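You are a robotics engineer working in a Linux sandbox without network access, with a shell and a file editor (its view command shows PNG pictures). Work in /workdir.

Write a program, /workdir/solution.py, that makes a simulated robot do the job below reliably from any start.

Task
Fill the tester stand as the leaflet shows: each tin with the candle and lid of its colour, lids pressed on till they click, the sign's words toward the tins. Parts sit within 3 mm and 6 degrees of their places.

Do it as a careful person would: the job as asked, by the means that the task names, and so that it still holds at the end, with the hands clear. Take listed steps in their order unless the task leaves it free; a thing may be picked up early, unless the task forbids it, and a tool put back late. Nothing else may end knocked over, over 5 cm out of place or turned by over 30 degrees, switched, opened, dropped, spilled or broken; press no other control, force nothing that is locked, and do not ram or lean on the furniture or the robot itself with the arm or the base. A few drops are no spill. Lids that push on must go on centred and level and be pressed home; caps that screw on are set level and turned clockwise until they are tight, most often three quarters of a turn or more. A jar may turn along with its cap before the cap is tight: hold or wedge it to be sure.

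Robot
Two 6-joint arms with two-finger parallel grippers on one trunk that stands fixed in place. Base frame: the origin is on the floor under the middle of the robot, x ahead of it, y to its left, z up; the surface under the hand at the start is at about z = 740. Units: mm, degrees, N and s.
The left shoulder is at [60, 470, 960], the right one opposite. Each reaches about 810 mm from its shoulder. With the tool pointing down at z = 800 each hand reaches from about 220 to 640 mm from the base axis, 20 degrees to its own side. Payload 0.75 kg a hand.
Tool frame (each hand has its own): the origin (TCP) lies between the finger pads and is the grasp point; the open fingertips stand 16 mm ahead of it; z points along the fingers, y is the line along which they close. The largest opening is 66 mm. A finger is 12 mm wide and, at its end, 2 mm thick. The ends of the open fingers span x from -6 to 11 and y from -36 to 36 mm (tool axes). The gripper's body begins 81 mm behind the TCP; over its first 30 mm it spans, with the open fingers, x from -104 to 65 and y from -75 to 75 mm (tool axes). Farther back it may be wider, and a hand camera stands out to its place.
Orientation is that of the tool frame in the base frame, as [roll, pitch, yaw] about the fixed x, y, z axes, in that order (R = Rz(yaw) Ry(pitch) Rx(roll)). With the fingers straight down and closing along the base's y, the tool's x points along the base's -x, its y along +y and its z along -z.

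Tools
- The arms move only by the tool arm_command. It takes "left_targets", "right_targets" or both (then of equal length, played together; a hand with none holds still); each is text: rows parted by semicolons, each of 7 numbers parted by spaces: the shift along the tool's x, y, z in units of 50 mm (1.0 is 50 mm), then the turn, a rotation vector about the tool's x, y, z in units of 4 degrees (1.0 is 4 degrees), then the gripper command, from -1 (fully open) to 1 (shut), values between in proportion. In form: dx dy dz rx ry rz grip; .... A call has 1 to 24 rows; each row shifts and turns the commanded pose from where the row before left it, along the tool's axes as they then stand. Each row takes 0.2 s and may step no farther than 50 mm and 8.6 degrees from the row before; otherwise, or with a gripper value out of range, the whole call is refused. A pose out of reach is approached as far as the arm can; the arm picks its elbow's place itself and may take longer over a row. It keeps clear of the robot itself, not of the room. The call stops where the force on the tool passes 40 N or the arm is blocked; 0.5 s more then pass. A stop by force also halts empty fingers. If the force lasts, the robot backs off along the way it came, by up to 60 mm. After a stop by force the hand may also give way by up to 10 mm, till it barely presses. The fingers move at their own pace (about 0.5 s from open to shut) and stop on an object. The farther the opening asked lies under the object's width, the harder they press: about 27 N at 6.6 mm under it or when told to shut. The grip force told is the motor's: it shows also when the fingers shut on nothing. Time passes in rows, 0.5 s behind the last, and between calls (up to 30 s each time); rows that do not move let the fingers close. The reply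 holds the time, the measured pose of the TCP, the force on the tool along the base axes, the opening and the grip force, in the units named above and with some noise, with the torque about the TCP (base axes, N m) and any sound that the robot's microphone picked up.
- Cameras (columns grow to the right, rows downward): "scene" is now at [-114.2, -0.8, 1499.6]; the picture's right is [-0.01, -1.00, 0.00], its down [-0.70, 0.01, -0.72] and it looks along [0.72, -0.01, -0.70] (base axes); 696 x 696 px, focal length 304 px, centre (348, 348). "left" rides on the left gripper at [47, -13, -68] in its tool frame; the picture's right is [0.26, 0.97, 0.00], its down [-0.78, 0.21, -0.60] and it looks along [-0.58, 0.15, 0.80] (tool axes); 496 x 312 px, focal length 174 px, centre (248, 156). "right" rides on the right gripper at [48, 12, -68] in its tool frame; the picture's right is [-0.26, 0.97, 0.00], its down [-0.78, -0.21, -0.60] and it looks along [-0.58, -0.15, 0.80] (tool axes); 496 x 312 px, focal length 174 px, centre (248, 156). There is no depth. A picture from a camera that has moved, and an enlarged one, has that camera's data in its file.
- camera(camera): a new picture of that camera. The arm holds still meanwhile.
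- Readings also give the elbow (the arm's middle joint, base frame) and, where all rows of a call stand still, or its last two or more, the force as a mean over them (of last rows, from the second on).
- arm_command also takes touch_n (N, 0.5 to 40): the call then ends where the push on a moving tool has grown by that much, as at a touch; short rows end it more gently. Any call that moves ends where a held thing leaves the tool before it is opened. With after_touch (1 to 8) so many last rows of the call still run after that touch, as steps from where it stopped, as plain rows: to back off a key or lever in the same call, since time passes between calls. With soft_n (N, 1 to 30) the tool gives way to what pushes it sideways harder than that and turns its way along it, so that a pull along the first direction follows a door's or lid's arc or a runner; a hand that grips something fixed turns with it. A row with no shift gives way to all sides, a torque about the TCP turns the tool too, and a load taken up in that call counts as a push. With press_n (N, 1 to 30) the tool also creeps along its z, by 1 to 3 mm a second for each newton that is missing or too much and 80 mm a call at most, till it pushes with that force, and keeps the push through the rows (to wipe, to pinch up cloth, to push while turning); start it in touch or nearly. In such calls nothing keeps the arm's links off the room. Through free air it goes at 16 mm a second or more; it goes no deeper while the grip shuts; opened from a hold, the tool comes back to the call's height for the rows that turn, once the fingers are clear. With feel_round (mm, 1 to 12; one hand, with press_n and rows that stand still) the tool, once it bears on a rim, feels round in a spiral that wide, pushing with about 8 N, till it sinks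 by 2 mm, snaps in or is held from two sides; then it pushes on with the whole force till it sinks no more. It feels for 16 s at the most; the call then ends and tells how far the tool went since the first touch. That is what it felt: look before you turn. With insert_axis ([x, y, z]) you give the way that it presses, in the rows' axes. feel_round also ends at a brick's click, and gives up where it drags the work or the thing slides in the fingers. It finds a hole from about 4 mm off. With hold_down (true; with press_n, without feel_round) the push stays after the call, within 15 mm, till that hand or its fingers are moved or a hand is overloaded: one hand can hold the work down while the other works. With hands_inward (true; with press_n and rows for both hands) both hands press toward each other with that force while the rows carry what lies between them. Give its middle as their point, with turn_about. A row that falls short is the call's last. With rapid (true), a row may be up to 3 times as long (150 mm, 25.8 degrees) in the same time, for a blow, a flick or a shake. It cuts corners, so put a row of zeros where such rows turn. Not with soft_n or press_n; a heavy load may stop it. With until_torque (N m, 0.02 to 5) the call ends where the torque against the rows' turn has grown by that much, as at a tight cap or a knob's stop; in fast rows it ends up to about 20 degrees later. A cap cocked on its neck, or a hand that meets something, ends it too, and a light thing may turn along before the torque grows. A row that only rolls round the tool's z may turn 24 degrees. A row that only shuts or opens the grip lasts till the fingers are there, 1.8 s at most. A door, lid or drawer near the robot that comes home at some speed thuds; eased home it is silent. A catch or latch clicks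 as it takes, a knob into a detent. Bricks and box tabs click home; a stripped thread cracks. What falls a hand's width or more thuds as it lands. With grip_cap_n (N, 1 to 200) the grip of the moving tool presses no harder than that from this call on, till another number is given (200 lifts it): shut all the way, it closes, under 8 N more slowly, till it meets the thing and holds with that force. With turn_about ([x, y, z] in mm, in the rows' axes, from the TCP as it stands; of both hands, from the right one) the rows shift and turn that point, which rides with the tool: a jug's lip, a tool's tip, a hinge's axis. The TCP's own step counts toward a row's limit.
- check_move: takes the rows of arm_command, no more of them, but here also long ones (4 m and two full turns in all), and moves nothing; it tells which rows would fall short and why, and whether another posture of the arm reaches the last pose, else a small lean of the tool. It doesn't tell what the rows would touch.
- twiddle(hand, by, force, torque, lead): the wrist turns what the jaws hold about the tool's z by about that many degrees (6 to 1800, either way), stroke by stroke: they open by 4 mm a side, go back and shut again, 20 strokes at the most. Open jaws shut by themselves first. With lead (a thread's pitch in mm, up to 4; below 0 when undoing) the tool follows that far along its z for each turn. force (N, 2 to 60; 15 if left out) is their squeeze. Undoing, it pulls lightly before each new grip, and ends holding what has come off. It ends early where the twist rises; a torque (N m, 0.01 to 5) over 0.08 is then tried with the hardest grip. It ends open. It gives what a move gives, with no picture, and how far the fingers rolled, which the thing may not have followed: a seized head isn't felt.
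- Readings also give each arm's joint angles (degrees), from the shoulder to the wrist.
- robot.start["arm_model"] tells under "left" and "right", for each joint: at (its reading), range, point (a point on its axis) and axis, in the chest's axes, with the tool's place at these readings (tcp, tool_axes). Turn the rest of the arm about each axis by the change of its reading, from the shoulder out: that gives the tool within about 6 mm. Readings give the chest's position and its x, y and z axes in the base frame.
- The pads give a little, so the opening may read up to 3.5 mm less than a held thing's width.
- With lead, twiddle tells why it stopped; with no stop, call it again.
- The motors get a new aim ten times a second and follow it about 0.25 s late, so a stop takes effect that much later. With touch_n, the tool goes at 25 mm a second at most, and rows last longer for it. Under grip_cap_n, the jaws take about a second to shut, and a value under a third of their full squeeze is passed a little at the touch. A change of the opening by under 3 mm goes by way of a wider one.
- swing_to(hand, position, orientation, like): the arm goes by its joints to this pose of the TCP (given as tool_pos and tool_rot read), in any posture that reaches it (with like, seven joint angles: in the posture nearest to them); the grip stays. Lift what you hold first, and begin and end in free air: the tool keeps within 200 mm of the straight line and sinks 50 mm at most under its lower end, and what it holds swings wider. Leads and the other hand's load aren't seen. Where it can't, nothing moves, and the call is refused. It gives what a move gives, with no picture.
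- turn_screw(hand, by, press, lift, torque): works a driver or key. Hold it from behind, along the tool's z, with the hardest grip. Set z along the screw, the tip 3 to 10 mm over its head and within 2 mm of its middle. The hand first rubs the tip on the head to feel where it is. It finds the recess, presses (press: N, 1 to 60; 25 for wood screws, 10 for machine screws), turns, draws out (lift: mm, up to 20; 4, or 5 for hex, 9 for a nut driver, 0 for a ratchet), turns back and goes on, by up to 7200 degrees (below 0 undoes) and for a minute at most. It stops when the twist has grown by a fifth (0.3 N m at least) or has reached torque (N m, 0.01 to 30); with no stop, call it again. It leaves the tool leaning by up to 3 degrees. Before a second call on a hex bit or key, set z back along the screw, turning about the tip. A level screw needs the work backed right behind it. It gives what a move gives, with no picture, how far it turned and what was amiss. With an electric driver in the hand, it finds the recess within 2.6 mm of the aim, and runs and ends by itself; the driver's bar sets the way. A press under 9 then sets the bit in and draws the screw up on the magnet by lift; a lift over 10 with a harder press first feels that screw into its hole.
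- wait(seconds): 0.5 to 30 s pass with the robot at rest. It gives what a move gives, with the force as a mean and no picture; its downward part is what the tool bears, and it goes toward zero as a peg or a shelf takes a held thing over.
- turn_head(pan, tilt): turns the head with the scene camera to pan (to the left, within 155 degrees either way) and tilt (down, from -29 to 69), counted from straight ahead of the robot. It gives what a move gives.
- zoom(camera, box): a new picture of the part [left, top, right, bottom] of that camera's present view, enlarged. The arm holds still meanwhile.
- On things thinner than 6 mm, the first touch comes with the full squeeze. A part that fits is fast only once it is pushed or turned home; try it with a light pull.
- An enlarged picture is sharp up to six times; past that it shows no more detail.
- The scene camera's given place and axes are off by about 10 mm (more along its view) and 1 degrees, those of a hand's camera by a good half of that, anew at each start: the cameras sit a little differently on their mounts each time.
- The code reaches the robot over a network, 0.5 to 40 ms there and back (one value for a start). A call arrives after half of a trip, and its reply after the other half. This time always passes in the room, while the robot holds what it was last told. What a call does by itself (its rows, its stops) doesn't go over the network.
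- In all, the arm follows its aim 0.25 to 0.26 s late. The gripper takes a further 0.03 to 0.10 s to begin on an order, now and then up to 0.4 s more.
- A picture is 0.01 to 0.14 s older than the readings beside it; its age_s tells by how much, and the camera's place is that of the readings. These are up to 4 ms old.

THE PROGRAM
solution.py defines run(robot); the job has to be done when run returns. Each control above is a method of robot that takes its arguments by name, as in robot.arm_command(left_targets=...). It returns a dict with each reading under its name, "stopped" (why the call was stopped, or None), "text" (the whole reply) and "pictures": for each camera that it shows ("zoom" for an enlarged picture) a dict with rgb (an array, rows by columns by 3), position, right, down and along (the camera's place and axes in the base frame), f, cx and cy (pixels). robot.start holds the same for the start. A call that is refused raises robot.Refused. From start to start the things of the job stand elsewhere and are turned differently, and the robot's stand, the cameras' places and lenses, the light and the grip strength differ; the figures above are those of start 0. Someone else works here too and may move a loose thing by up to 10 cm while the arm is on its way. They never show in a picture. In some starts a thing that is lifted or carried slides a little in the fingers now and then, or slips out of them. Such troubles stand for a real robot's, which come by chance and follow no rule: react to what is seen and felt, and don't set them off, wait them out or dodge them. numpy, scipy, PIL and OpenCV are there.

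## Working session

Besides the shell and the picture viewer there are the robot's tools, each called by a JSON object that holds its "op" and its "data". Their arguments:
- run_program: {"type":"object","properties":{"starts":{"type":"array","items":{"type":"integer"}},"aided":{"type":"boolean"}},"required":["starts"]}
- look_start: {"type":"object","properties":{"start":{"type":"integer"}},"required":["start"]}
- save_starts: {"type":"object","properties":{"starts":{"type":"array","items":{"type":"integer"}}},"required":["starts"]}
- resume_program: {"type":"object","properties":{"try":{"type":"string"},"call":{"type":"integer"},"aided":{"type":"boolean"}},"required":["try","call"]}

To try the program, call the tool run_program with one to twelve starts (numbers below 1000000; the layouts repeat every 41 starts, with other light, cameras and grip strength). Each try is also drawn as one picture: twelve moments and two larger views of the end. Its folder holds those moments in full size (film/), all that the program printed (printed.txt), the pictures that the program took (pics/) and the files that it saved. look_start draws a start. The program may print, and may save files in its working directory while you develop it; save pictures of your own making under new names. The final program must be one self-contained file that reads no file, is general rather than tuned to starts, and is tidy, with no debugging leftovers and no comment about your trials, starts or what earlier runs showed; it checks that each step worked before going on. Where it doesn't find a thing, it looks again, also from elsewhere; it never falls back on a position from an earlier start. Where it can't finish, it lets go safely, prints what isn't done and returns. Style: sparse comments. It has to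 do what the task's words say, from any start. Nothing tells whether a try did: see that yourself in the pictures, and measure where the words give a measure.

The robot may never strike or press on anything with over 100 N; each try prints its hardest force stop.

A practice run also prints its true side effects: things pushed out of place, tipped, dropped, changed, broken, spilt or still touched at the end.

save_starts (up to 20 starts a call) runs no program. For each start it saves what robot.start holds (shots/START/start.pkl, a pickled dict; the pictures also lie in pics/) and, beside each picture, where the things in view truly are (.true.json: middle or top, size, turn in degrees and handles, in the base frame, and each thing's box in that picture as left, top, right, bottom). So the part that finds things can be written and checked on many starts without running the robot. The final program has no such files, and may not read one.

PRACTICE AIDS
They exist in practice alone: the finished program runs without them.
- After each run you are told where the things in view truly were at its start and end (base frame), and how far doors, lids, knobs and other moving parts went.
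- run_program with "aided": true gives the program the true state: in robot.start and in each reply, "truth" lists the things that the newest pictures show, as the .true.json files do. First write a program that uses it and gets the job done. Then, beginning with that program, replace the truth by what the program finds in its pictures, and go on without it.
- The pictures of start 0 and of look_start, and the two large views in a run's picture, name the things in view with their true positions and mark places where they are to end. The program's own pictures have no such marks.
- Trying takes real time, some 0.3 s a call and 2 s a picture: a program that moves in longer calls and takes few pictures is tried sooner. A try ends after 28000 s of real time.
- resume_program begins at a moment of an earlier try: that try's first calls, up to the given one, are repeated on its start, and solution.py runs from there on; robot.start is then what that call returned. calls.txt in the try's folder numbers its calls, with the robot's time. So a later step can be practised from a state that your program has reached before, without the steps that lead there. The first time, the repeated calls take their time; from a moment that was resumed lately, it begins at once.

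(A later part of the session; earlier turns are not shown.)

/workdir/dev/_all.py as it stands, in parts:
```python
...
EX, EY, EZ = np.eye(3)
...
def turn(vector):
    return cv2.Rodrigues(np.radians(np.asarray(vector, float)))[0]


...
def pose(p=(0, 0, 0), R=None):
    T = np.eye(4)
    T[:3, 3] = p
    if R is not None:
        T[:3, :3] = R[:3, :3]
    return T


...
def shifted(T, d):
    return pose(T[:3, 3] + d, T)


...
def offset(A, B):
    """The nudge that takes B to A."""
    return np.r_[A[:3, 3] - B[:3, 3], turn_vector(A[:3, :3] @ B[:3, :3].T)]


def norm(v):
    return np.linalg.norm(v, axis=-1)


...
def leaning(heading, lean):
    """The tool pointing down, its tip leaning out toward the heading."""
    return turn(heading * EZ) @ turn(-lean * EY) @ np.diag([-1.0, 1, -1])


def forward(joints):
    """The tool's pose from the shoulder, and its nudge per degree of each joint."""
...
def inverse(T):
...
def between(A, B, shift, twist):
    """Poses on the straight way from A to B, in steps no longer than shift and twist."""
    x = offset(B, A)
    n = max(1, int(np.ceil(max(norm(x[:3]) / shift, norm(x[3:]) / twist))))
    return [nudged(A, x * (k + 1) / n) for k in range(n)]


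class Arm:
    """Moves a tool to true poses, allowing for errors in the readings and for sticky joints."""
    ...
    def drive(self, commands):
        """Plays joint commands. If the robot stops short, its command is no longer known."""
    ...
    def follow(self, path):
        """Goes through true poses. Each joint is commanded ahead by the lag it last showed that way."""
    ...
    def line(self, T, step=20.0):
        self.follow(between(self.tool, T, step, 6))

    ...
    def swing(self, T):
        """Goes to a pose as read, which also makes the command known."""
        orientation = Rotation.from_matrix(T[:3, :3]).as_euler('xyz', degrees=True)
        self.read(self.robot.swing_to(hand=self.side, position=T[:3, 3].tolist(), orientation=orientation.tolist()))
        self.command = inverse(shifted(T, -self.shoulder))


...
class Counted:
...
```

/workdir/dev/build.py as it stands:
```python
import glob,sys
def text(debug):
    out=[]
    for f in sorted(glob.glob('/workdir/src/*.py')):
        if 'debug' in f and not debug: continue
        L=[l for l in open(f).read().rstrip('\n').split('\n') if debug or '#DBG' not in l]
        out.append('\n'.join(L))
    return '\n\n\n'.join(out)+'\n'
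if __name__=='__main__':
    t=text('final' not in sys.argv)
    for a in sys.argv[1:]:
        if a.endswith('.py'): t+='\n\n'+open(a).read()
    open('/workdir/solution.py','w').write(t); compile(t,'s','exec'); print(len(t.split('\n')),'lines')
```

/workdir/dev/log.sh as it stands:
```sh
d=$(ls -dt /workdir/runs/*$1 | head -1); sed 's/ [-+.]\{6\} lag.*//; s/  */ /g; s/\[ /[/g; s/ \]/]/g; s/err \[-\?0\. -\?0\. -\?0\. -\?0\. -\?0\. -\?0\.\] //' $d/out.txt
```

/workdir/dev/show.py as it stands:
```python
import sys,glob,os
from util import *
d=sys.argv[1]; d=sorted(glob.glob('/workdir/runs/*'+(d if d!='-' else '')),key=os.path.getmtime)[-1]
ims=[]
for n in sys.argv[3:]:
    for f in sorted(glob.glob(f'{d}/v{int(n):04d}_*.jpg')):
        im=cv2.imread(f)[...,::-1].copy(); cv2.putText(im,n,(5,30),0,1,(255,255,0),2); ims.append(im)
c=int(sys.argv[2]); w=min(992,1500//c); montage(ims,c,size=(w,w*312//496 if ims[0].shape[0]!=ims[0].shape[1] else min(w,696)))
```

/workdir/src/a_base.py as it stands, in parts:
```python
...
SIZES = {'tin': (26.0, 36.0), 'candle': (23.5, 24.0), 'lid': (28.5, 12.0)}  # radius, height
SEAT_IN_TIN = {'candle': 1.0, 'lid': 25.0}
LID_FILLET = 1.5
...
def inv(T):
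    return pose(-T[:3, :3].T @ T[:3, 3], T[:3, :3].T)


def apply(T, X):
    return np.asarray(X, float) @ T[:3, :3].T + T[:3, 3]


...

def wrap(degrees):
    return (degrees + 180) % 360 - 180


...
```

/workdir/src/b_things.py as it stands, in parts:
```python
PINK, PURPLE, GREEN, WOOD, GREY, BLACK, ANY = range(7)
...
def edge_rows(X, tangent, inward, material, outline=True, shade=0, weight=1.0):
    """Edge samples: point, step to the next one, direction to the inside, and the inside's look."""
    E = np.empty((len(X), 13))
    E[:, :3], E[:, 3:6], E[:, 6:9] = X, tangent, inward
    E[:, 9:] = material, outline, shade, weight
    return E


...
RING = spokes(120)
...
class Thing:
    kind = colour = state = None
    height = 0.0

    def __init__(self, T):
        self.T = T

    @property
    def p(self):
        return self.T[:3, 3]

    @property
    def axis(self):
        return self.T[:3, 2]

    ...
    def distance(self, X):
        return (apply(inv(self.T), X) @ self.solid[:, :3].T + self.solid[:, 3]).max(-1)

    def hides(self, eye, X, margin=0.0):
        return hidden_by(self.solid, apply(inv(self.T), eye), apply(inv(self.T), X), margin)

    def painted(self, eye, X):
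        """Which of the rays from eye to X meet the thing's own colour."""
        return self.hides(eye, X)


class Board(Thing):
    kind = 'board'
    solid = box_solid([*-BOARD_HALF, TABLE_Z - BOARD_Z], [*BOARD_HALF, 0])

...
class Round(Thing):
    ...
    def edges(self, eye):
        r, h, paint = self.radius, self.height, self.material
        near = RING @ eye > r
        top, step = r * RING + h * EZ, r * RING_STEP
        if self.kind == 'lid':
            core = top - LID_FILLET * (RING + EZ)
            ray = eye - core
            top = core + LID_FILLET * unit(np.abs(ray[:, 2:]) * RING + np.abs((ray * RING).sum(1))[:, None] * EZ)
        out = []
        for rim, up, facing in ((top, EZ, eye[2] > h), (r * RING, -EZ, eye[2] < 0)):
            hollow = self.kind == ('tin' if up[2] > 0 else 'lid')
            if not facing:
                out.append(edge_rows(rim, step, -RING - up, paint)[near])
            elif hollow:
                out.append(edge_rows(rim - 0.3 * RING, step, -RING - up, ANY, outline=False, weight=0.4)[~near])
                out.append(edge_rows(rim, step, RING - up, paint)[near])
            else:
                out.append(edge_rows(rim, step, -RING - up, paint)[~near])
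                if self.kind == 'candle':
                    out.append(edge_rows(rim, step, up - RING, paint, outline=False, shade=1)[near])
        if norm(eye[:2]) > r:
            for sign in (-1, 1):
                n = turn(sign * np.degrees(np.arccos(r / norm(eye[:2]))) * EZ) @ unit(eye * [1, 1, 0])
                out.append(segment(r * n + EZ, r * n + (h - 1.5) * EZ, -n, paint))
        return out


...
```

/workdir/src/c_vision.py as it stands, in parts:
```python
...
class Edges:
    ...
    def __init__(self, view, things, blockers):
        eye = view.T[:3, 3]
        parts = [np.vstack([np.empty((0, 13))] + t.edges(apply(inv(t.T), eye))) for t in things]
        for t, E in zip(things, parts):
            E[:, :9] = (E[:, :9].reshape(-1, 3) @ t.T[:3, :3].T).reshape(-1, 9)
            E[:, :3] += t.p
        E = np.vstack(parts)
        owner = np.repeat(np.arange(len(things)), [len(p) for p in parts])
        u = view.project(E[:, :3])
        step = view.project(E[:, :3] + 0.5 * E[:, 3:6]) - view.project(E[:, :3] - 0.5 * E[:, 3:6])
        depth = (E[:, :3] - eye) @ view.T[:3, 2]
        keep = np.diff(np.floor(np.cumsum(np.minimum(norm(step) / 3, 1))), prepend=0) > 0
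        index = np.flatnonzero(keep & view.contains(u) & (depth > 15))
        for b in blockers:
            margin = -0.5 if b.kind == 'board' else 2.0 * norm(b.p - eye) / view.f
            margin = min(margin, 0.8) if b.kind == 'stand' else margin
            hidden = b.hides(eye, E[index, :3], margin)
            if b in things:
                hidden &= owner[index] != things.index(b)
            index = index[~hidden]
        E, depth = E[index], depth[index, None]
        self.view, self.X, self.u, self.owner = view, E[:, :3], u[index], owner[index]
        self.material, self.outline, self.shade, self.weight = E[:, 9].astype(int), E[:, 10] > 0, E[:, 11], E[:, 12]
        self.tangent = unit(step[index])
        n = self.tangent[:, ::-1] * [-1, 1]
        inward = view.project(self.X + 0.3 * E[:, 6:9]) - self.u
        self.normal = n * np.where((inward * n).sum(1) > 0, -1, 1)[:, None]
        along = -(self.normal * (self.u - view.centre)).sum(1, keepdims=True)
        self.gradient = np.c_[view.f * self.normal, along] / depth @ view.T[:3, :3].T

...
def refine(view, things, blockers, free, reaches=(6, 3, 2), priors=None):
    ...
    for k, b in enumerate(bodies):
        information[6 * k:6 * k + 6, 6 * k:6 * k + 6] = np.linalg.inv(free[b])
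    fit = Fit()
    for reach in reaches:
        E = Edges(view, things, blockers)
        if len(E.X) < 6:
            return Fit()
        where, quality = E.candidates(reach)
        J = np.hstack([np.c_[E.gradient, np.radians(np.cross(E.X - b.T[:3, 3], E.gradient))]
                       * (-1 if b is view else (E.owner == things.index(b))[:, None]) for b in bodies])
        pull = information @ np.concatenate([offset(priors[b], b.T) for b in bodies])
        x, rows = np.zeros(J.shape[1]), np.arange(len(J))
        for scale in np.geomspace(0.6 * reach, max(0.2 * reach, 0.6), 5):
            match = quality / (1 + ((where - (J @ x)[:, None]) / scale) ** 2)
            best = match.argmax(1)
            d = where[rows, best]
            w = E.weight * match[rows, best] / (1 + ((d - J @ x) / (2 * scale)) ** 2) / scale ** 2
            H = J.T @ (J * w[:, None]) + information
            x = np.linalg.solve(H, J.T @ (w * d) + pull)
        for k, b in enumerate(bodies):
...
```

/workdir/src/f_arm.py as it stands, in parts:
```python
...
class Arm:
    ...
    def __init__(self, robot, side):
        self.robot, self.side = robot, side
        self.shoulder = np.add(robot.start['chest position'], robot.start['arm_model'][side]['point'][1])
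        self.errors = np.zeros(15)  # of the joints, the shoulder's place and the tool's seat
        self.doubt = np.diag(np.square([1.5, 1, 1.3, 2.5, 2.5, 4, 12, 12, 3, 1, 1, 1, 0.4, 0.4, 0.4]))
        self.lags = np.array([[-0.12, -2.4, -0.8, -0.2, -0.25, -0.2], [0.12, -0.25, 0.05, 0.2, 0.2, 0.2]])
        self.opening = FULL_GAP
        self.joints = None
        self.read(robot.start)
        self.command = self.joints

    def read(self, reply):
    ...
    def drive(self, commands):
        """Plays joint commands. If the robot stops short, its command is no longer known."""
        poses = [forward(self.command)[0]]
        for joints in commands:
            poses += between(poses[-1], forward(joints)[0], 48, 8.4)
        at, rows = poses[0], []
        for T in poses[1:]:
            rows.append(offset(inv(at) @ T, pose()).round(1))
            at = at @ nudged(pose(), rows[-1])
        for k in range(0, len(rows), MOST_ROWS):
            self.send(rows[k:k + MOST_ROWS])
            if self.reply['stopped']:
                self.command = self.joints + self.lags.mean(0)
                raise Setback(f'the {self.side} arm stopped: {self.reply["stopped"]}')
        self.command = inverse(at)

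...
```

```bash
cd /workdir; cat dev/util.py dev/lib.py; cat dev/t13.py; ls runs/014_start5 | head -30; sh dev/log.sh 014_start5 | cut -c1-200 | head -150
```

```text
import numpy as np, cv2, pickle, glob, json
np.set_printoptions(suppress=True,precision=2,linewidth=200)
def montage(ims,cols,path='/workdir/dev/m.png',size=None):
    if size is None: size=(max(i.shape[1] for i in ims),max(i.shape[0] for i in ims))
    w,h=size; rows=-(-len(ims)//cols); M=np.zeros((rows*h,cols*w,3),np.uint8)
    for k,im in enumerate(ims):
        if im.ndim==2: im=np.dstack([im]*3)
        s=min(w/im.shape[1],h/im.shape[0]); im=cv2.resize(np.ascontiguousarray(im).astype(np.uint8),(int(im.shape[1]*s),int(im.shape[0]*s)),interpolation=cv2.INTER_AREA if s<1 else cv2.INTER_CUBIC)
        M[k//cols*h:k//cols*h+im.shape[0],k%cols*w:k%cols*w+im.shape[1]]=im
    cv2.imwrite(path,M[...,::-1])
import os
if os.path.exists('/workdir/dev/m.png'): os.remove('/workdir/dev/m.png')
def truth(s):
    T={}
    for c in ('scene','left','right'):
        for x in json.load(open(f'/workdir/shots/{s%41}/pics/000_{c}.true.json'))['things']: T[x['name'].replace(' tester','')]=x
    return T
from util import *
import build
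open('/workdir/dev/_all.py','w').write(build.text(True))
from _all import *
def overlay(view,fit,k=2,im=None):
    if im is None: im=cv2.resize(view.rgb,None,fx=k,fy=k,interpolation=cv2.INTER_CUBIC)
    if hasattr(fit,'E'):
      for u,g in zip((fit.E.u+.5)*k-.5,fit.good): cv2.circle(im,(int(round(u[0])),int(round(u[1]))),1,(0,255,255) if g else (255,0,0),-1)
    return im
def true_world(s):
    T=truth(s); out=[]
    b=T['grey kit board']; out.append(Board(pose([*b['centre'][:2],749],turn([0,0,b['yaw']]))))
    b=T['tester stand']; out.append(Stand(pose([*b['centre'][:2],749],turn([0,0,b['yaw']]))))
    b=T['scent sign']; out.append(Sign(pose([*b['centre'][:2],751],turn([0,0,b['yaw']]))))
    for c in COLOURS:
        for k in SIZES:
            b=T[c+' '+k]
            if not b['tilt']: out.append(Round(k,c,pose([*b['centre'][:2],b['foot_top_z'][0]])))
    return out
from lib import *
import time,sys
class R: start=pickle.load(open('/workdir/shots/3/start.pkl','rb'))
def true_kit(s):
    K=Kit.__new__(Kit); W=true_world(s); TR=truth(s); K.board,K.stand,K.sign=W[:3]
    K.rounds={}
    for k in SIZES:
        for c in COLOURS:
            b=TR[c+' '+k]; p=Round(k,c,pose(b['centre'])); H=list(resting_poses(p,K.board)); p.T=H[-1 if b['tilt']>3 else 0][0]; K.rounds[k,c]=p
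    K.parts=[*K.rounds.values(),K.sign]
    for p in K.parts: p.state=LOOSE
    K.holder=Block(K.sign.T, box_solid([-36, -12, -2], [36, 12, 14])); K.fixtures=[K.holder]
    return K
if __name__=='__main__':
  H=[Hand(R,'left'),Hand(R,'right')]
  for s in range(31):
    K=true_kit(s); out=[]; t0=time.time()
    for p in K.parts:
        goal,entry=K.place_of(p); o=''
        if p.kind=='candle': goal=shifted(goal,24*EZ)
        try:
            for i in range(3):
                P=Planner(K,H,p); h,a,b,place=P.first_leg(goal); p.T=place
                o+=h.side[0].upper()+'%d'%round(angle(a[:3,2],-EZ))+('w' if p.kind=='sign' and width_across(p,a)>20 else '')+('(%.0f)'%P.total if i==0 else '')
                if place is goal: break
        except Setback: o='FAIL'; p.T=goal
        p.state=SEATED; out.append(o)
    print(s,' '.join(out),'%.0fs'%(time.time()-t0))
calls.txt
film
film.png
out.txt
pics
printed.txt
solution.py
v0006_r.jpg
v0008_r.jpg
v0010_r.jpg
v0012_r.jpg
v0014_r.jpg
v0019_r.jpg
v0021_r.jpg
v0023_r.jpg
v0025_r.jpg
v0027_r.jpg
v0035_r.jpg
v0040_r.jpg
v0043_r.jpg
v0045_r.jpg
v0047_r.jpg
v0051_r.jpg
v0053_r.jpg
v0055_r.jpg
v0057_r.jpg
v0059_r.jpg
v0063_r.jpg
v0068_r.jpg
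v0071_r.jpg
[5] mv r [274.9 -226.3 927.2] err [-0.2 0.5 1.8 0.4 -0.2 -0.4] F [-3. -3. -2.] gap 66.0
[6] mount [6.89 -0.34 -5.35 -0.16 -0.09 0.55] {<<run_path>.Fingers object at 0x7fa202786900>: np.float64(0.9921875)}
[6] look r [-16.4 -15.5 1.6 -2. 1.3 1.8] 496 0.89
[7] mv r [324.8 -173.8 886.5] err [0.1 -0.6 1.8 0.1 -0.1 -0.2] F [-4. -3. 1.] gap 66.0
[8] mount [6.9 -0.25 -5.22 -0.13 -0.13 0.59] {<<run_path>.Fingers object at 0x7fa202871810>: np.float64(0.96875)}
[8] look r [0.6 -0.6 0. -0.1 0.2 0.] 572 0.87
[9] mv r [344.8 -148.1 883.9] err [-0.1 -0. -0.5 -0.1 0. 0.2] F [-3. -5. -1.] gap 66.0
[10] mount [6.93 -0.59 -5.4 -0.25 -0.08 0.46] {<<run_path>.Fingers object at 0x7fa202871950>: np.float64(1.0)}
[10] look r [1.5 -0.6 0.2 -0.3 -0.1 -0.1] 542 0.93
[10] PICK green tin right 17
[11] mv r [371.6 -35.5 818.9] err [-0.4 -1.3 -1.1 -0.1 -0. -0.] F [-0. 1. 2.] gap 66.0
[12] look r [-0.8 -0.3 -0.9 0.1 0.2 0.1] 681 0.87 green tin [-0.3 -0.1 0. 0. -0. 0.] 107 0.89
[13] mv r [371.5 -35.3 795.4] err [0. -1.1 -1.6 -0.3 0.2 0.2] F [1. 1. 2.] gap 66.0
[14] look r [-0. -0. 0.3 0.1 0.1 -0.] 639 0.88 green tin [0.1 0.4 0. 0. -0. 0.] 111 0.85
[15] mv r [370.3 -35.6 786.6] F [-2. -3. 2.] gap 66.0
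[16] mv r [370.7 -34.7 784.6] F [-4. -5. 1.] gap 66.0
[16] close_in [0.95 -1.02 13.79]
[17] mv r [371. -34.2 778.5] F [-4. -5. 2.] gap 66.0
[18] mv r [371.7 -33.1 771.2] F [-2. -4. 2.] gap 66.0
[18] close_in [-0.74 -0.02 0.36]
[19] look r [-0.5 -0.1 0. 0.1 0.1 -0.2] 572 0.9 green tin [-0.5 -0. 0. 0. -0. 0.] 120 0.82
[20] gripped 50.7 31.9
[21] held [1.5 0.4 -1.4 -0.2 -0. 0.] 128 0.88
[21] look r [-0.3 0. 0.1 0. 0. -0.2] 427 0.93
[22] mv r [371. -32.6 791.7] err [-1.8 -0.5 -4.3 -0.2 0.7 -0.1] F [0. -0. -4.] gap 50.7
[23] held [-0.4 -0.1 0.2 0.1 -0.3 -0.] 120 0.83
[23] look r [0.5 0.3 -0. 0. 0.1 -0.1] 452 0.88
[23] PUT green tin True
[24] mv r [460.1 -99.7 819.] err [0.6 -0.6 -0.6 -0.1 -0. 0.1] F [0. 1. 3.] gap 50.7
[25] held [0.6 0.2 1.4 -0.4 1.3 0.1] 110 0.78
[25] look r [1.5 -1. -1. 0.2 -0.2 0.3] 346 0.96 stand [0.5 -0.5 -0. 0. 0. 0.3] 142 0.99
[26] mv r [459.1 -99.1 808.] err [0.1 0.1 -0.9 -0.1 0.1 0.1] F [0. 0. 3.] gap 50.7
[27] held [0.2 0. -0.2 0. 0.1 -0.] 119 0.86
[27] look r [1.2 -1. -1. 0.2 -0.1 0.3] 354 0.96 stand [0.8 -0.6 -0. 0. 0. 0.2] 144 0.99
[28] mv r [459. -99.4 805.3] F [1. 0. 1.] gap 50.7
[29] mv r [458.7 -99.5 801.8] F [-0. -1. 2.] gap 50.7
[30] mv r [458.1 -99.5 799.5] F [-1. -2. 2.] gap 50.7
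[31] mv r [457.7 -100.1 797.1] F [-5. -4. 1.] gap 50.7
[32] mv r [459.7 -98. 797.5] F [-6. -5. 1.] gap 50.7
[33] mv r [459.8 -97.9 797.3] F [-4. -4. 1.] gap 50.7
[34] mv r [459.7 -97.9 797.3] F [1. -0. 0.] gap 50.7
[34] close_in [-0.94 0.5 11.66]
[35] held [-0.1 0. 0.1 -0. -0. 0.] 111 0.79
[35] look r [0.9 -0.6 -0.6 0.2 -0. 0.3] 360 0.97 stand [0.5 -0.6 -0. 0. 0. 0.3] 146 0.97
[36] mv r [460.4 -97.5 797.1] F [1. 0. 2.] gap 50.7
[36] down [-1.75 1.27 10.91]
[37] mv r [460. -97.6 793.6] F [1. 1. 1.] gap 50.7
[37] down [-1.73 0.91 7.48]
[38] mv r [459.9 -98.5 787.8] F [-0. -2. 1.] gap 50.7
[38] down [-0.72 0.68 1.69]
[39] mv r [460.4 -97.9 784.8] F [0. -0. 2.] gap 50.7
[39] down [-1.44 1.26 -1.34]
[40] held [0.5 0. -0.4 -0. 0.4 0.] 78 0.49
[40] look r [1.3 -0.6 -0.5 0. 0. 0.2] 365 0.96 stand [0.6 -0.2 -0.4 0.7 0.8 0.2] 166 0.98
[42] mv r [461.2 -98.7 816.] err [0.1 -0.5 -3.1 -0.3 0.1 0.] F [0. 0. -3.] gap 59.6
[43] look r [0.7 -0.7 -1. 0.1 -0.1 0.2] 515 0.92 green tin [0. -0.1 -0. -0. -0. 0.] 68 0.67
[43] PICK green candle right 10
[44] mv r [492.4 -196.2 809.5] err [0. -0.1 1.5 0.3 0.2 -0.1] F [0. 1. 2.] gap 65.7
[45] look r [-1.1 -0.3 0.7 -0.1 -0. 0.] 392 0.94 green candle [-0.5 -0.1 0. 0. -0. 0.] 88 0.9
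[46] mv r [492.5 -196.8 783.6] err [-0. -0.3 -0.9 -0.2 0.2 -0.] F [1. 0. 2.] gap 65.7
[47] look r [-0.6 -0.2 -0.3 -0. -0.3 0.1] 332 0.92 green candle [-0.4 -0.7 0. 0. -0. -0.] 96 0.86
[48] mv r [491.6 -197. 776.7] F [-0. -1. 3.] gap 65.7
[48] close_in [0.06 -0.91 12.8]
[49] mv r [492.4 -196.5 767.2] F [1. 1. 2.] gap 65.7
[50] mv r [492.9 -196.1 765.4] F [0. -0. 2.] gap 65.7
[50] close_in [-0.8 0.39 1.49]
[51] look r [0.5 -0.1 -0.9 -0.1 -0.3 -0.] 315 0.94 green candle [-0.1 -0.2 0. 0. -0. -0.] 117 0.93
[52] gripped 45.3 31.9
[53] held [-0.6 0.1 -1.1 0.3 -0.8 -0.] 106 0.95
[53] look r [-0.9 -0.1 0.5 0.1 0. 0.] 151 0.95
[54] mv r [492.7 -196.7 786.4] err [-0.8 -0.1 -3.1 -0.3 0.5 -0.1] F [-0. 1. -4.] gap 45.3
[55] held [0. 0. 0. 0. 0.1 -0.] 100 0.91
[55] look r [-0.9 0.2 0.2 0. -0. 0.1] 196 0.97
[55] PUT green candle True
[56] mv r [459. -100.1 837.] err [-0.5 -0.2 -1.8 -0.2 -0.2 0.1] F [1. 0. 2.] gap 45.3
[57] held [-0.2 0. 0.6 -0.1 -0. 0.] 98 0.91
[57] look r [-0.6 -0.4 0.6 -0.1 -0.1 -0.] 249 0.9 green tin [-0.1 0.1 -0. -0.1 -0. 0.] 23 0.45
[58] mv r [458.6 -100.2 824.7] err [-0.4 -0.2 -1.6 -0.2 -0.2 0.2] F [-0. 1. 2.] gap 45.3
[59] held [0.2 -0.1 -0.4 0.4 0.1 -0.1] 97 0.89
[59] look r [-0.4 -0.2 1.1 0.1 -0. -0.] 250 0.91 green tin [0. 0.2 0. -0.1 -0. 0.] 27 0.55
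[60] mv r [458.5 -100.6 819.1] F [-3. -2. 2.] gap 45.3
[61] mv r [458.4 -100.4 816.1] F [-5. -5. 0.] gap 45.3
[62] mv r [459.5 -99.6 816.3] F [-6. -4. -1.] gap 45.3
[62] close_in [0.32 0.23 38.35]
[63] held [0.1 0.1 0.1 -0.2 0.2 0.] 99 0.92
[63] look r [-0.6 0.2 0.7 0. 0.1 0.] 260 0.93 green tin [0. -0.1 0. -0. -0. 0.] 32 0.62
[64] mv r [459.6 -99.7 813.7] F [-3. -4. 1.] gap 45.3
[64] down [0.26 -0.3 36.26]
[65] mv r [460.9 -98.2 812.2] F [-0. -1. 2.] gap 45.3
[65] down [-1.33 1.1 34.8]
[66] mv r [461.1 -98.2 808.5] F [-1. -0. 1.] gap 45.3
[66] down [-1.32 1.33 31.1]
[67] mv r [461.1 -98. 804.2] F [1. 1. 1.] gap 45.3
[67] down [-1.53 1.4 26.79]
[68] held [-0.8 -0. 0.8 -0.1 -0.8 0.] 67 0.63
[68] look r [-0.5 -0.2 0.5 0. -0. 0.] 254 0.86 green tin [0.2 0.3 0. -0.1 0. 0.] 18 0.26
[70] mv r [460.5 -97.7 835.3] err [-0.9 0.5 -3. 0. 0.4 -0.] F [0. 0. -2.] gap 54.5
[71] look r [-0.5 0.1 0.2 -0.1 0. -0.1] 369 0.93 green tin [-0.2 -0.3 -0. 0.1 -0. -0.] 56 0.68
[71] PICK green lid right 17
[72] mv r [599.8 -334.7 790.2] err [-1.7 -0.1 -1.2 -0. 0.4 -0.1] F [-2. 0. 3.] gap 65.7
[73] look r [-0.5 0.6 0.7 0. 0. -0.] 109 0.92 green lid [0.5 -0.1 -0.5 0.5 -0.6 -0.] 75 0.93
[74] mv r [598.3 -333.8 767.5] err [0.2 0.3 -0.1 -0.1 0.2 -0.2] F [2. -0. 2.] gap 65.7
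[75] look r [0.2 0.1 0.1 0. -0. 0.] 113 0.96 green lid [0.2 0.2 -0. -0.1 -0.7 0.] 78 0.94
[76] mv r [597.7 -333.9 759.8] F [1. 1. 2.] gap 65.7
[76] close_in [0.5 1.03 11.33]
[77] mv r [595.2 -333.9 752.3] F [1. 0. 2.] gap 65.7
[78] mv r [594.3 -333.3 747.8] F [1. -0. 2.] gap 65.7
[78] close_in [0.47 -0.46 -1.08]
[79] look r [0.2 0.1 -0.4 -0. 0. 0.1] 116 0.94 green lid [0.1 -0. 0.3 -0.3 0.2 0.] 84 0.91
[80] gripped 55.7 32.0
[81] held [-1. -0.8 -2.9 2.2 1.4 -0.7] 82 0.9
[81] look r [-0.3 -0.1 -0.1 -0. 0. 0.] 31 0.97
[82] mv r [597.3 -333.6 767.6] err [-1. -0.1 -2.3 0.2 0.1 0.] F [1. -0. -4.] gap 55.7
[83] held [-0.2 -0. 0.3 -0. -0.3 0.] 82 0.91
[83] look r [-0.1 0.2 -0.1 -0. 0. 0.] 46 1.0
[83] PUT green lid True
[84] mv r [459. -100.3 822.6] err [0.5 0.6 -0.4 0.2 0.2 -0.1] F [2. 1. 2.] gap 55.7
[85] held [0. 0. -0. 0.1 0. -0.] 77 0.86
[85] look r [-0.1 0.3 0.2 -0.1 -0.1 -0.1] 261 0.92 green tin [-0.2 -0.2 -0. 0. -0. -0.] 30 0.62
[86] mv r [458. -100.8 810.1] err [-0.3 0.6 0.2 0. 0.1 0.1] F [0. 0. 2.] gap 55.7
[87] held [0. 0. 0. 0.1 -0.3 -0.] 86 0.97
[87] look r [0.4 0.3 -0.3 -0.1 -0. -0.1] 236 0.93 green tin [-0.1 -0. -0. -0.1 -0.1 0.] 28 0.76
[88] mv r [457.4 -101.7 805.8] F [1. 1. 3.] gap 55.7
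[89] mv r [457.5 -102.2 801.9] F [0. 1. 2.] gap 55.7
[90] mv r [457.6 -102.6 800.7] F [-3. -2. 1.] gap 55.7
[91] mv r [457.4 -102.6 799.2] F [-3. -3. 1.] gap 55.7
[92] mv r [457.9 -102.2 798.9] F [-4. -4. 0.] gap 55.7
[93] mv r [458.1 -101.6 798.6] F [-5. -5. 0.] gap 55.7
[93] close_in [0.04 0.49 11.49]
[94] held [0. 0. -0.3 0.4 0.3 -0.1] 72 0.79
[94] look r [0. 0.4 -0.1 -0. 0. -0.] 212 0.98 green tin [-0.1 -0. 0. 0. -0. -0.] 3 1.0
[95] mv r [457.8 -101.6 796.7] F [-2. -3. 2.] gap 55.7
[95] down [0.11 0.06 9.86]
[96] mv r [458. -101.4 794.] F [-2. -2. 2.] gap 55.7
[96] down [-0. 0.31 7.14]
[97] mv r [459. -100.8 791.9] F [0. -1. 2.] gap 55.7
[97] down [-0.67 1.4 5.02]
[98] mv r [459.5 -100. 788.8] F [1. -0. 2.] gap 55.7
[98] down [-1.4 1.88 1.99]
[99] !! {'heard': 'snap'}
[99] mv r [459.6 -100.4 787.4] F [-4. -4. 6.] gap 55.7
[99] down [-1.07 2.03 0.59]
[100] held [0. 0.1 0.1 -0.1 -0. 0.] 75 0.83
[100] look r [-0.3 0.2 0.2 0.1 0.1 -0.] 225 0.96 green tin [0. 0. 0. 0. 0. 0.] 0 0.0
[101] mv r [460.3 -99.7 786.9] F [-4. -5. 13.] gap 55.3
[101] press [-1.84 2.71 -0.]
[102] mv r [461.3 -98.8 786.1] F [-7. -7. 17.] gap 55.5
[102] press [-2.74 3.73 -0.84]
[103] mv r [462.4 -97.3 783.5] F [-6. -6. 17.] gap 55.2
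[103] press [-4.22 4.83 -3.4]
```

View /workdir/start0/pics/000_scene.png

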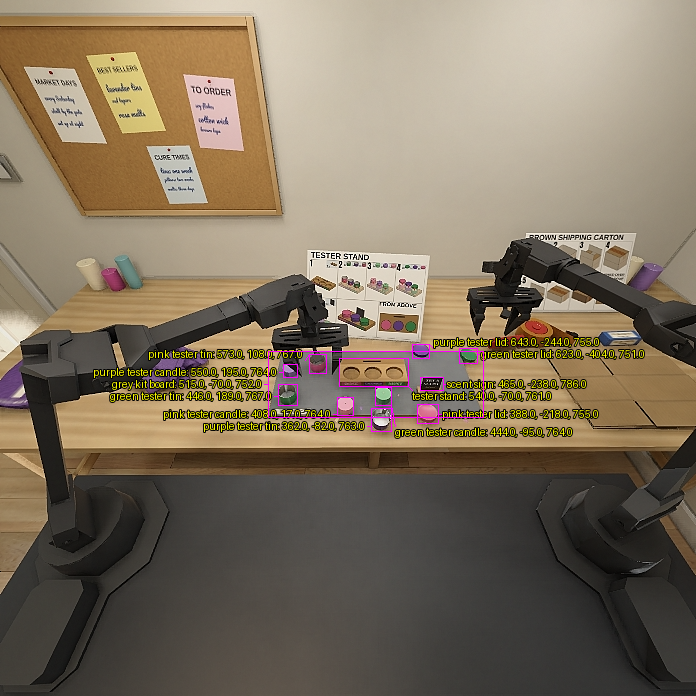

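```bash
cd /workdir; cat dev/p_arm2.py; sh dev/log.sh 015_start5 | cut -c1-150 | grep -v ' mv ' | head -40; sed -n 20,50p runs/015_start5/out.txt | sed 's/  */ /g; s/err \[[^]]*\]//' | cut -c1-170
```

```text
def run(robot):
    robot=Counted(robot)
    a=Arm(robot,'right'); LOG=[]
    a.swing(pose([450,-200,900],leaning(20,17)))
    def rec(tag): LOG.append((tag,a.command.copy(),a.joints.copy(),a.force,a.reply['right_moment'],a.reply['right_tool_rot']))
    for k,(ax,st,n) in enumerate(((EZ,.1,45),(EY,.1,45),(EX,.1,45),(EY,-.7,20))):
        for i in range(n):
            a.drive([inverse(forward(a.command)[0]@pose(R=turn(ax*st)))]); rec(k)
    pickle.dump(LOG,open('log.pkl','wb'))sed: can't read /workdir/runs/015_start5/out.txt: No such file or directory
sed: can't read runs/015_start5/out.txt: No such file or directory
```

```bash
cd /workdir; for r in 010 011 012 013; do echo == $r; sed -n '/^def run(robot)/,$p' runs/${r}_start5/solution.py | tac | sed '/^def run(robot)/q' | tac | cut -c1-200 | head -24; done; cd dev; python3 -c "
import pickle,numpy as np
np.set_printoptions(suppress=True,precision=2,linewidth=200)
L=pickle.load(open('../runs/015_start5/log.pkl','rb'))
for k in (0,1):
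  print([tuple(l[5]) for l in L if l[0]==k][::3])
"
```

```text
== 010
def run(robot):
    robot=Counted(robot)
    a=Arm(robot,'right')
    a.swing(pose([400,-300,950],leaning(20,10)))
    for r,lean in ((500,15),(660,32)):
        T=pose(a.shoulder*[1,1,0]+turn(35*EZ)@[r,0,880],leaning(35,lean)); rad=turn(35*EZ)
        note('goto',r); a.line(T,30); a.line(T); a.line(T)
        for d in ([0,0,-10],[0,0,-10],[2,0,-3],[-2,0,-3],[-2,0,0],[0,2,0],[0,-2,0],[2,0,0],[0,0,-15],[0,0,15],[0,0,30],[0,0,-30]):
            T=shifted(T,rad@d); note('step',d); a.line(T,5); a.line(T)
== 011
def run(robot):
    robot=Counted(robot)
    a=Arm(robot,'right'); LOG=[]
    a.swing(pose([400,-300,950],leaning(20,10)))
    T=pose(a.shoulder*[1,1,0]+turn(35*EZ)@[620,0,880],leaning(35,28))
    a.line(T,30)
    def rec(tag): LOG.append((tag,a.command.copy(),{k:v for k,v in a.reply.items() if k.startswith('right') or k=='clock'}))
    for k in range(8): a.send([np.zeros(6)]); rec('still')
    for j,(st,n) in enumerate(((.08,8),(.5,10),(.2,10),(.15,8),(.15,8))):
        for s in (1,-1,1):
            for k in range(n):
                a.drive([a.command+s*st*np.eye(6)[j]]); rec((j,s))
    pickle.dump(LOG,open('log.pkl','wb'))
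== 012
def run(robot):
    robot=Counted(robot)
    a=Arm(robot,'right'); LOG=[]
    a.swing(pose([400,-300,950],leaning(20,10)))
    T=pose(a.shoulder*[1,1,0]+turn(35*EZ)@[620,0,900],leaning(35,28))
    def rec(tag): LOG.append((tag,a.command.copy(),a.joints.copy(),a.force))
    for k,(st,n,still) in enumerate(((3,1,0),(3,10,0),(3,1,8),(.6,1,0),(1.5,3,0))):
        a.line(shifted(T,[0,0,20]),30); a.line(T,30)
        for i in range(22):
            C=forward(a.command)[0]
            a.drive([inverse(shifted(C,[0,0,-st*min(1,(m+1)/n)])) for m in range(n+still)]); rec(k)
    pickle.dump(LOG,open('log.pkl','wb'))
== 013
def run(robot):
    robot=Counted(robot)
    a=Arm(robot,'right'); rng=np.random.default_rng(1)
    a.swing(pose([400,-300,950],leaning(20,10)))
    for var in 'ABC':
      rng=np.random.default_rng(1); E=[]
      for k in range(10):
        r,lean=((500,15),(620,28),(680,35))[k%3]
        T=pose(a.shoulder*[1,1,0]+turn(35*EZ)@[r,0,870],leaning(35+rng.uniform(-30,30),lean))
        a.line(shifted(T,[-20,rng.uniform(-30,30),30]),30); a.follow([shifted(T,[0,0,30]),shifted(T,[0,0,15]),T]); e=[offset(a.tool,T)]
        T=shifted(T,[*rng.normal(0,1.5,2),0])
        for dz in (3,3,2,1,1,8):
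            T=shifted(T,[0,0,-dz]); x=offset(T,a.tool); x[2]=min(x[2],0); C,J=forward(a.command)
            if var=='A': a.drive([inverse(shifted(C,x[:3]))])
            else:
                w=np.array([1,1,.5,.6,.6,.6]); pen=np.array([2,.01,2,.1,.1,.1] if var=='B' else [.1,.01,.5,.1,.1,.1])
                dq=np.linalg.lstsq(np.r_[J*w[:,None],np.diag(pen)],np.r_[x*w,np.zeros(6)],rcond=None)[0]; dq[1]=max(dq[1],0)
                a.drive([a.command+dq])
            e.append(offset(a.tool,T))
        E.append(e)
      E=np.array(E); print(var,'xy',norm(E[...,:2]).mean(0),'max',norm(E[...,:2]).max(0),'\n  z',E[...,2].min(0),E[...,2].max(0),'rot',norm(E[...,3:]).max(0)); print(a.lags)
[(180.0, 16.6, -160.0), (-179.8, 16.6, -160.3), (-179.7, 16.5, -160.3), (-179.8, 16.5, -160.7), (-179.9, 16.4, -161.0), (180.0, 16.4, -161.4), (179.9, 16.4, -161.7), (179.8, 16.3, -162.1), (179.7, 16.3, -162.2), (179.7, 16.3, -162.5), (179.6, 16.2, -162.8), (179.2, 16.0, -163.2), (179.2, 16.2, -163.7), (179.2, 16.1, -163.7), (179.3, 15.9, -164.0)]
[(179.0, 16.1, -164.3), (179.0, 15.9, -164.4), (178.9, 15.7, -164.4), (178.9, 15.3, -164.5), (178.8, 15.1, -164.5), (179.0, 14.9, -164.5), (178.7, 14.5, -164.5), (178.7, 14.5, -164.5), (179.0, 13.9, -164.4), (179.0, 13.9, -164.5), (178.7, 13.4, -164.5), (179.0, 12.8, -164.4), (179.0, 12.8, -164.4), (178.8, 12.3, -164.5), (178.8, 12.3, -164.5)]
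```

```bash
cd /workdir/dev; cat > p_arm3.py <<'E'
def run(robot):
    robot=Counted(robot)
    a=Arm(robot,'right')
    a.swing(pose([400,-300,950],leaning(20,10)))
    def slide(*ds):
        C=forward(a.command)[0]; P=[]
        for d,st in ds:
            P+=between(C,shifted(C,d),st,6); C=P[-1]
        a.drive([inverse(T) for T in P])
    for var,up in (('A',30),('B',40)):
      rng=np.random.default_rng(1); E=[]
      for k in range(12):
        r,lean=((500,15),(620,28),(680,35),(400,5))[k%4]
        T=pose(a.shoulder*[1,1,0]+turn(35*EZ)@[r,0,870],leaning(35+rng.uniform(-40,40),lean))
        a.line(shifted(T,[-20,rng.uniform(-30,30),45]),30); a.follow([shifted(T,[0,0,45]),shifted(T,[0,0,30]),shifted(T,[0,0,15])]); e=[offset(a.tool,T)]
        T=shifted(T,[*rng.normal(0,1.5,2),0])
        slide((offset(T,a.tool)[:3],4)); e.append(offset(a.tool,T))
        for i in range(2):
            x=offset(T,a.tool)[:3]
            slide((x*[1,1,0]+up*EZ,15),((x[2]-up+9)*EZ,8),(-9*EZ,3)); e.append(offset(a.tool,T))
        for dz in (3,3,6):
            T=shifted(T,[0,0,-dz]); slide((-dz*EZ,3)); e.append(offset(a.tool,T))
        E.append(e)
      E=np.array(E); print(var,'xy',norm(E[...,:2]).mean(0),'max',norm(E[...,:2]).max(0),'\n  z',E[...,2].min(0),E[...,2].max(0),'rot',norm(E[...,3:]).max(0))
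E
python3 build.py p_arm3.py
```

```text
1395 lines
```

{"op": "run_program", "data": {"starts": [5], "aided": true}}

```text
start 5: the program ran to its end; ended at 285 s after 193 calls; force stops 0; side effects: none; picture: runs/016_start5/film.png
truly, at the start (base frame, mm): tester stand middle [490.0, -20.0, 761.0], turned -90.0 degrees; pink tester tin middle [585.0, 229.0, 767.0], turned 81.0 degrees; pink tester candle middle [499.0, 193.0, 764.0], turned 52.0 degrees; purple tester tin middle [371.0, 163.0, 767.0], turned 121.0 degrees; purple tester candle middle [663.0, 367.0, 755.0], turned 90.0 degrees; green tester tin middle [389.0, -22.0, 767.0], turned 149.0 degrees; green tester candle middle [510.0, -183.0, 764.0], turned 162.0 degrees; scent sign middle [415.0, -188.0, 786.0], turned -90.0 degrees; pink tester lid middle [296.0, -60.0, 746.0], turned -90.0 degrees; purple tester lid middle [586.0, -142.0, 755.0], turned 81.0 degrees; green tester lid middle [613.0, -319.0, 751.0], turned -152.0 degrees; grey kit board middle [465.0, -20.0, 752.0], turned -90.0 degrees
truly, at the end (base frame, mm): tester stand middle [490.0, -20.0, 761.0], turned -90.0 degrees; pink tester tin middle [585.0, 229.0, 767.0], turned 81.0 degrees; pink tester candle middle [499.0, 193.0, 764.0], turned 52.0 degrees; purple tester tin middle [371.0, 163.0, 767.0], turned 121.0 degrees; purple tester candle middle [663.0, 367.0, 755.0], turned 90.0 degrees; green tester tin middle [389.0, -22.0, 767.0], turned 149.0 degrees; green tester candle middle [510.0, -183.0, 764.0], turned 162.0 degrees; scent sign middle [415.0, -188.0, 786.0], turned -90.0 degrees; pink tester lid middle [296.0, -60.0, 746.0], turned -90.0 degrees; purple tester lid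 middle [586.0, -142.0, 755.0], turned 81.0 degrees; green tester lid middle [613.0, -319.0, 751.0], turned -152.0 degrees; grey kit board middle [465.0, -20.0, 752.0], turned -90.0 degrees
A xy [0.94 1.04 0.92 0.9  0.75 0.9  0.76] max [2.84 2.68 1.89 1.68 1.42 1.6  1.42] 
  z [12.8 -5.5 -2.8 -7.3 -5.1 -7.8 -2.6] [16.9  0.5  7.   0.5  1.   1.4  2.7] rot [0.56 0.53 0.55 0.68 0.59 0.63 0.55]
B xy [0.74 1.09 0.9  0.73 0.72 0.73 0.82] max [1.78 2.35 1.72 1.29 1.22 1.25 1.98] 
  z [ 4.1 -2.3 -0.6 -4.4 -3.3 -1.1 -1.7] [17.4  1.1  2.5  1.1  0.8  0.7  7. ] rot [0.88 0.76 0.91 0.74 0.86 0.7  0.56]
```

```bash
cd /workdir/src; python3 - <<'E'
import re
def sub(f,a,b,n=1):
    s=open(f).read(); assert a in s,(f,a); open(f,'w').write(s.replace(a,b,n))
sub('a_base.py',"SEAT_IN_TIN = {'candle': 1.0, 'lid': 25.0}","SEAT_IN_TIN = {'candle': 3.0, 'lid': 26.0}\nTIN_WALL = 0.9")
sub('a_base.py','''def wrap(degrees):
    return (degrees + 180) % 360 - 180
''','''def upright(T):
    return T[2, 2] > 0.7


def way_up(T):
    return T[:3, 2] if upright(T) else EZ
''')
sub('b_things.py','''    kind = colour = state = None
    height = 0.0

    def __init__(self, T):
        self.T = T
''','''    kind = colour = state = carrier = None
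    height = 0.0

    def __init__(self, T):
        self.T = T

    @property
    def T(self):
        return self.carrier.T @ self.local if self.carrier else self.local

    @T.setter
    def T(self, T):
        self.local = inv(self.carrier.T) @ T if self.carrier else T

    def moves_with(self, body):
        return self is body or bool(self.carrier and self.carrier.moves_with(body))
''')
sub('b_things.py','''    def painted(self, eye, X):
        hit = self.hides(eye, X)
        eye, X = apply(inv(self.T), eye), apply(inv(self.T), X)
        if self.kind == 'tin' and eye[2] > self.height:
            mouth = eye + (X - eye) * (self.height - eye[2]) / np.minimum(X[:, 2:] - eye[2], -1e-6)
            hit &= norm(mouth[:, :2]) > self.radius
        return hit
''','''    def through_mouth(self, eye, X, margin=0.0):
        eye, X = apply(inv(self.T), eye), apply(inv(self.T), X)
        mouth = eye + (X - eye) * (self.height - eye[2]) / np.minimum(X[:, 2:] - eye[2], -1e-6)
        return (norm(mouth[:, :2]) < self.radius - margin) & (self.kind == 'tin' and eye[2] > self.height)

    def covers(self, eye, X, margin):
        return self.hides(eye, X, margin) & ~(self.through_mouth(eye, X, margin + TIN_WALL) & (self.distance(X) < -2))

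    def painted(self, eye, X):
        return self.hides(eye, X) & ~self.through_mouth(eye, X)
''')
sub('b_things.py','''    def painted(self, eye, X):
        """Which''','''    def covers(self, eye, X, margin):
        """Like hides, but what lies in an open tin stays in sight."""
        return self.hides(eye, X, margin)

    def painted(self, eye, X):
        """Which''')
sub('b_things.py',"edge_rows(rim - 0.3 * RING, step, -RING - up, ANY, outline=False, weight=0.4)[~near]","edge_rows(rim - TIN_WALL * RING, step, -RING - up, ANY, outline=False, shade=-1, weight=0.4)[~near]")
sub('c_vision.py',"hidden = b.hides(eye, E[index, :3], margin)","hidden = b.covers(eye, E[index, :3], margin)")
sub('c_vision.py','''        J = np.hstack([np.c_[E.gradient, np.radians(np.cross(E.X - b.T[:3, 3], E.gradient))]
                       * (-1 if b is view else (E.owner == things.index(b))[:, None]) for b in bodies])
''','''        J = np.hstack([np.c_[E.gradient, np.radians(np.cross(E.X - b.T[:3, 3], E.gradient))]
                       * (-1 if b is view else np.array([t.moves_with(b) for t in things])[E.owner, None])
                       for b in bodies])
''')
sub('f_arm.py','''"""Plays joint commands. If the robot stops short, its command is no longer known."""''','''"""Plays joint commands. If the robot stops short, it holds the pose that it has reached."""''')
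sub('f_arm.py',"self.command = self.joints + self.lags.mean(0)","self.command = self.joints")
E
grep -n "wrap(" *.py; cd ..; python3 dev/show.py 014_start5 2 14 27 57 71 2>&1 | tail -1 || true; cd dev; python3 show.py 014_start5 2 14 27 63 71
```

```text
(no output)
```

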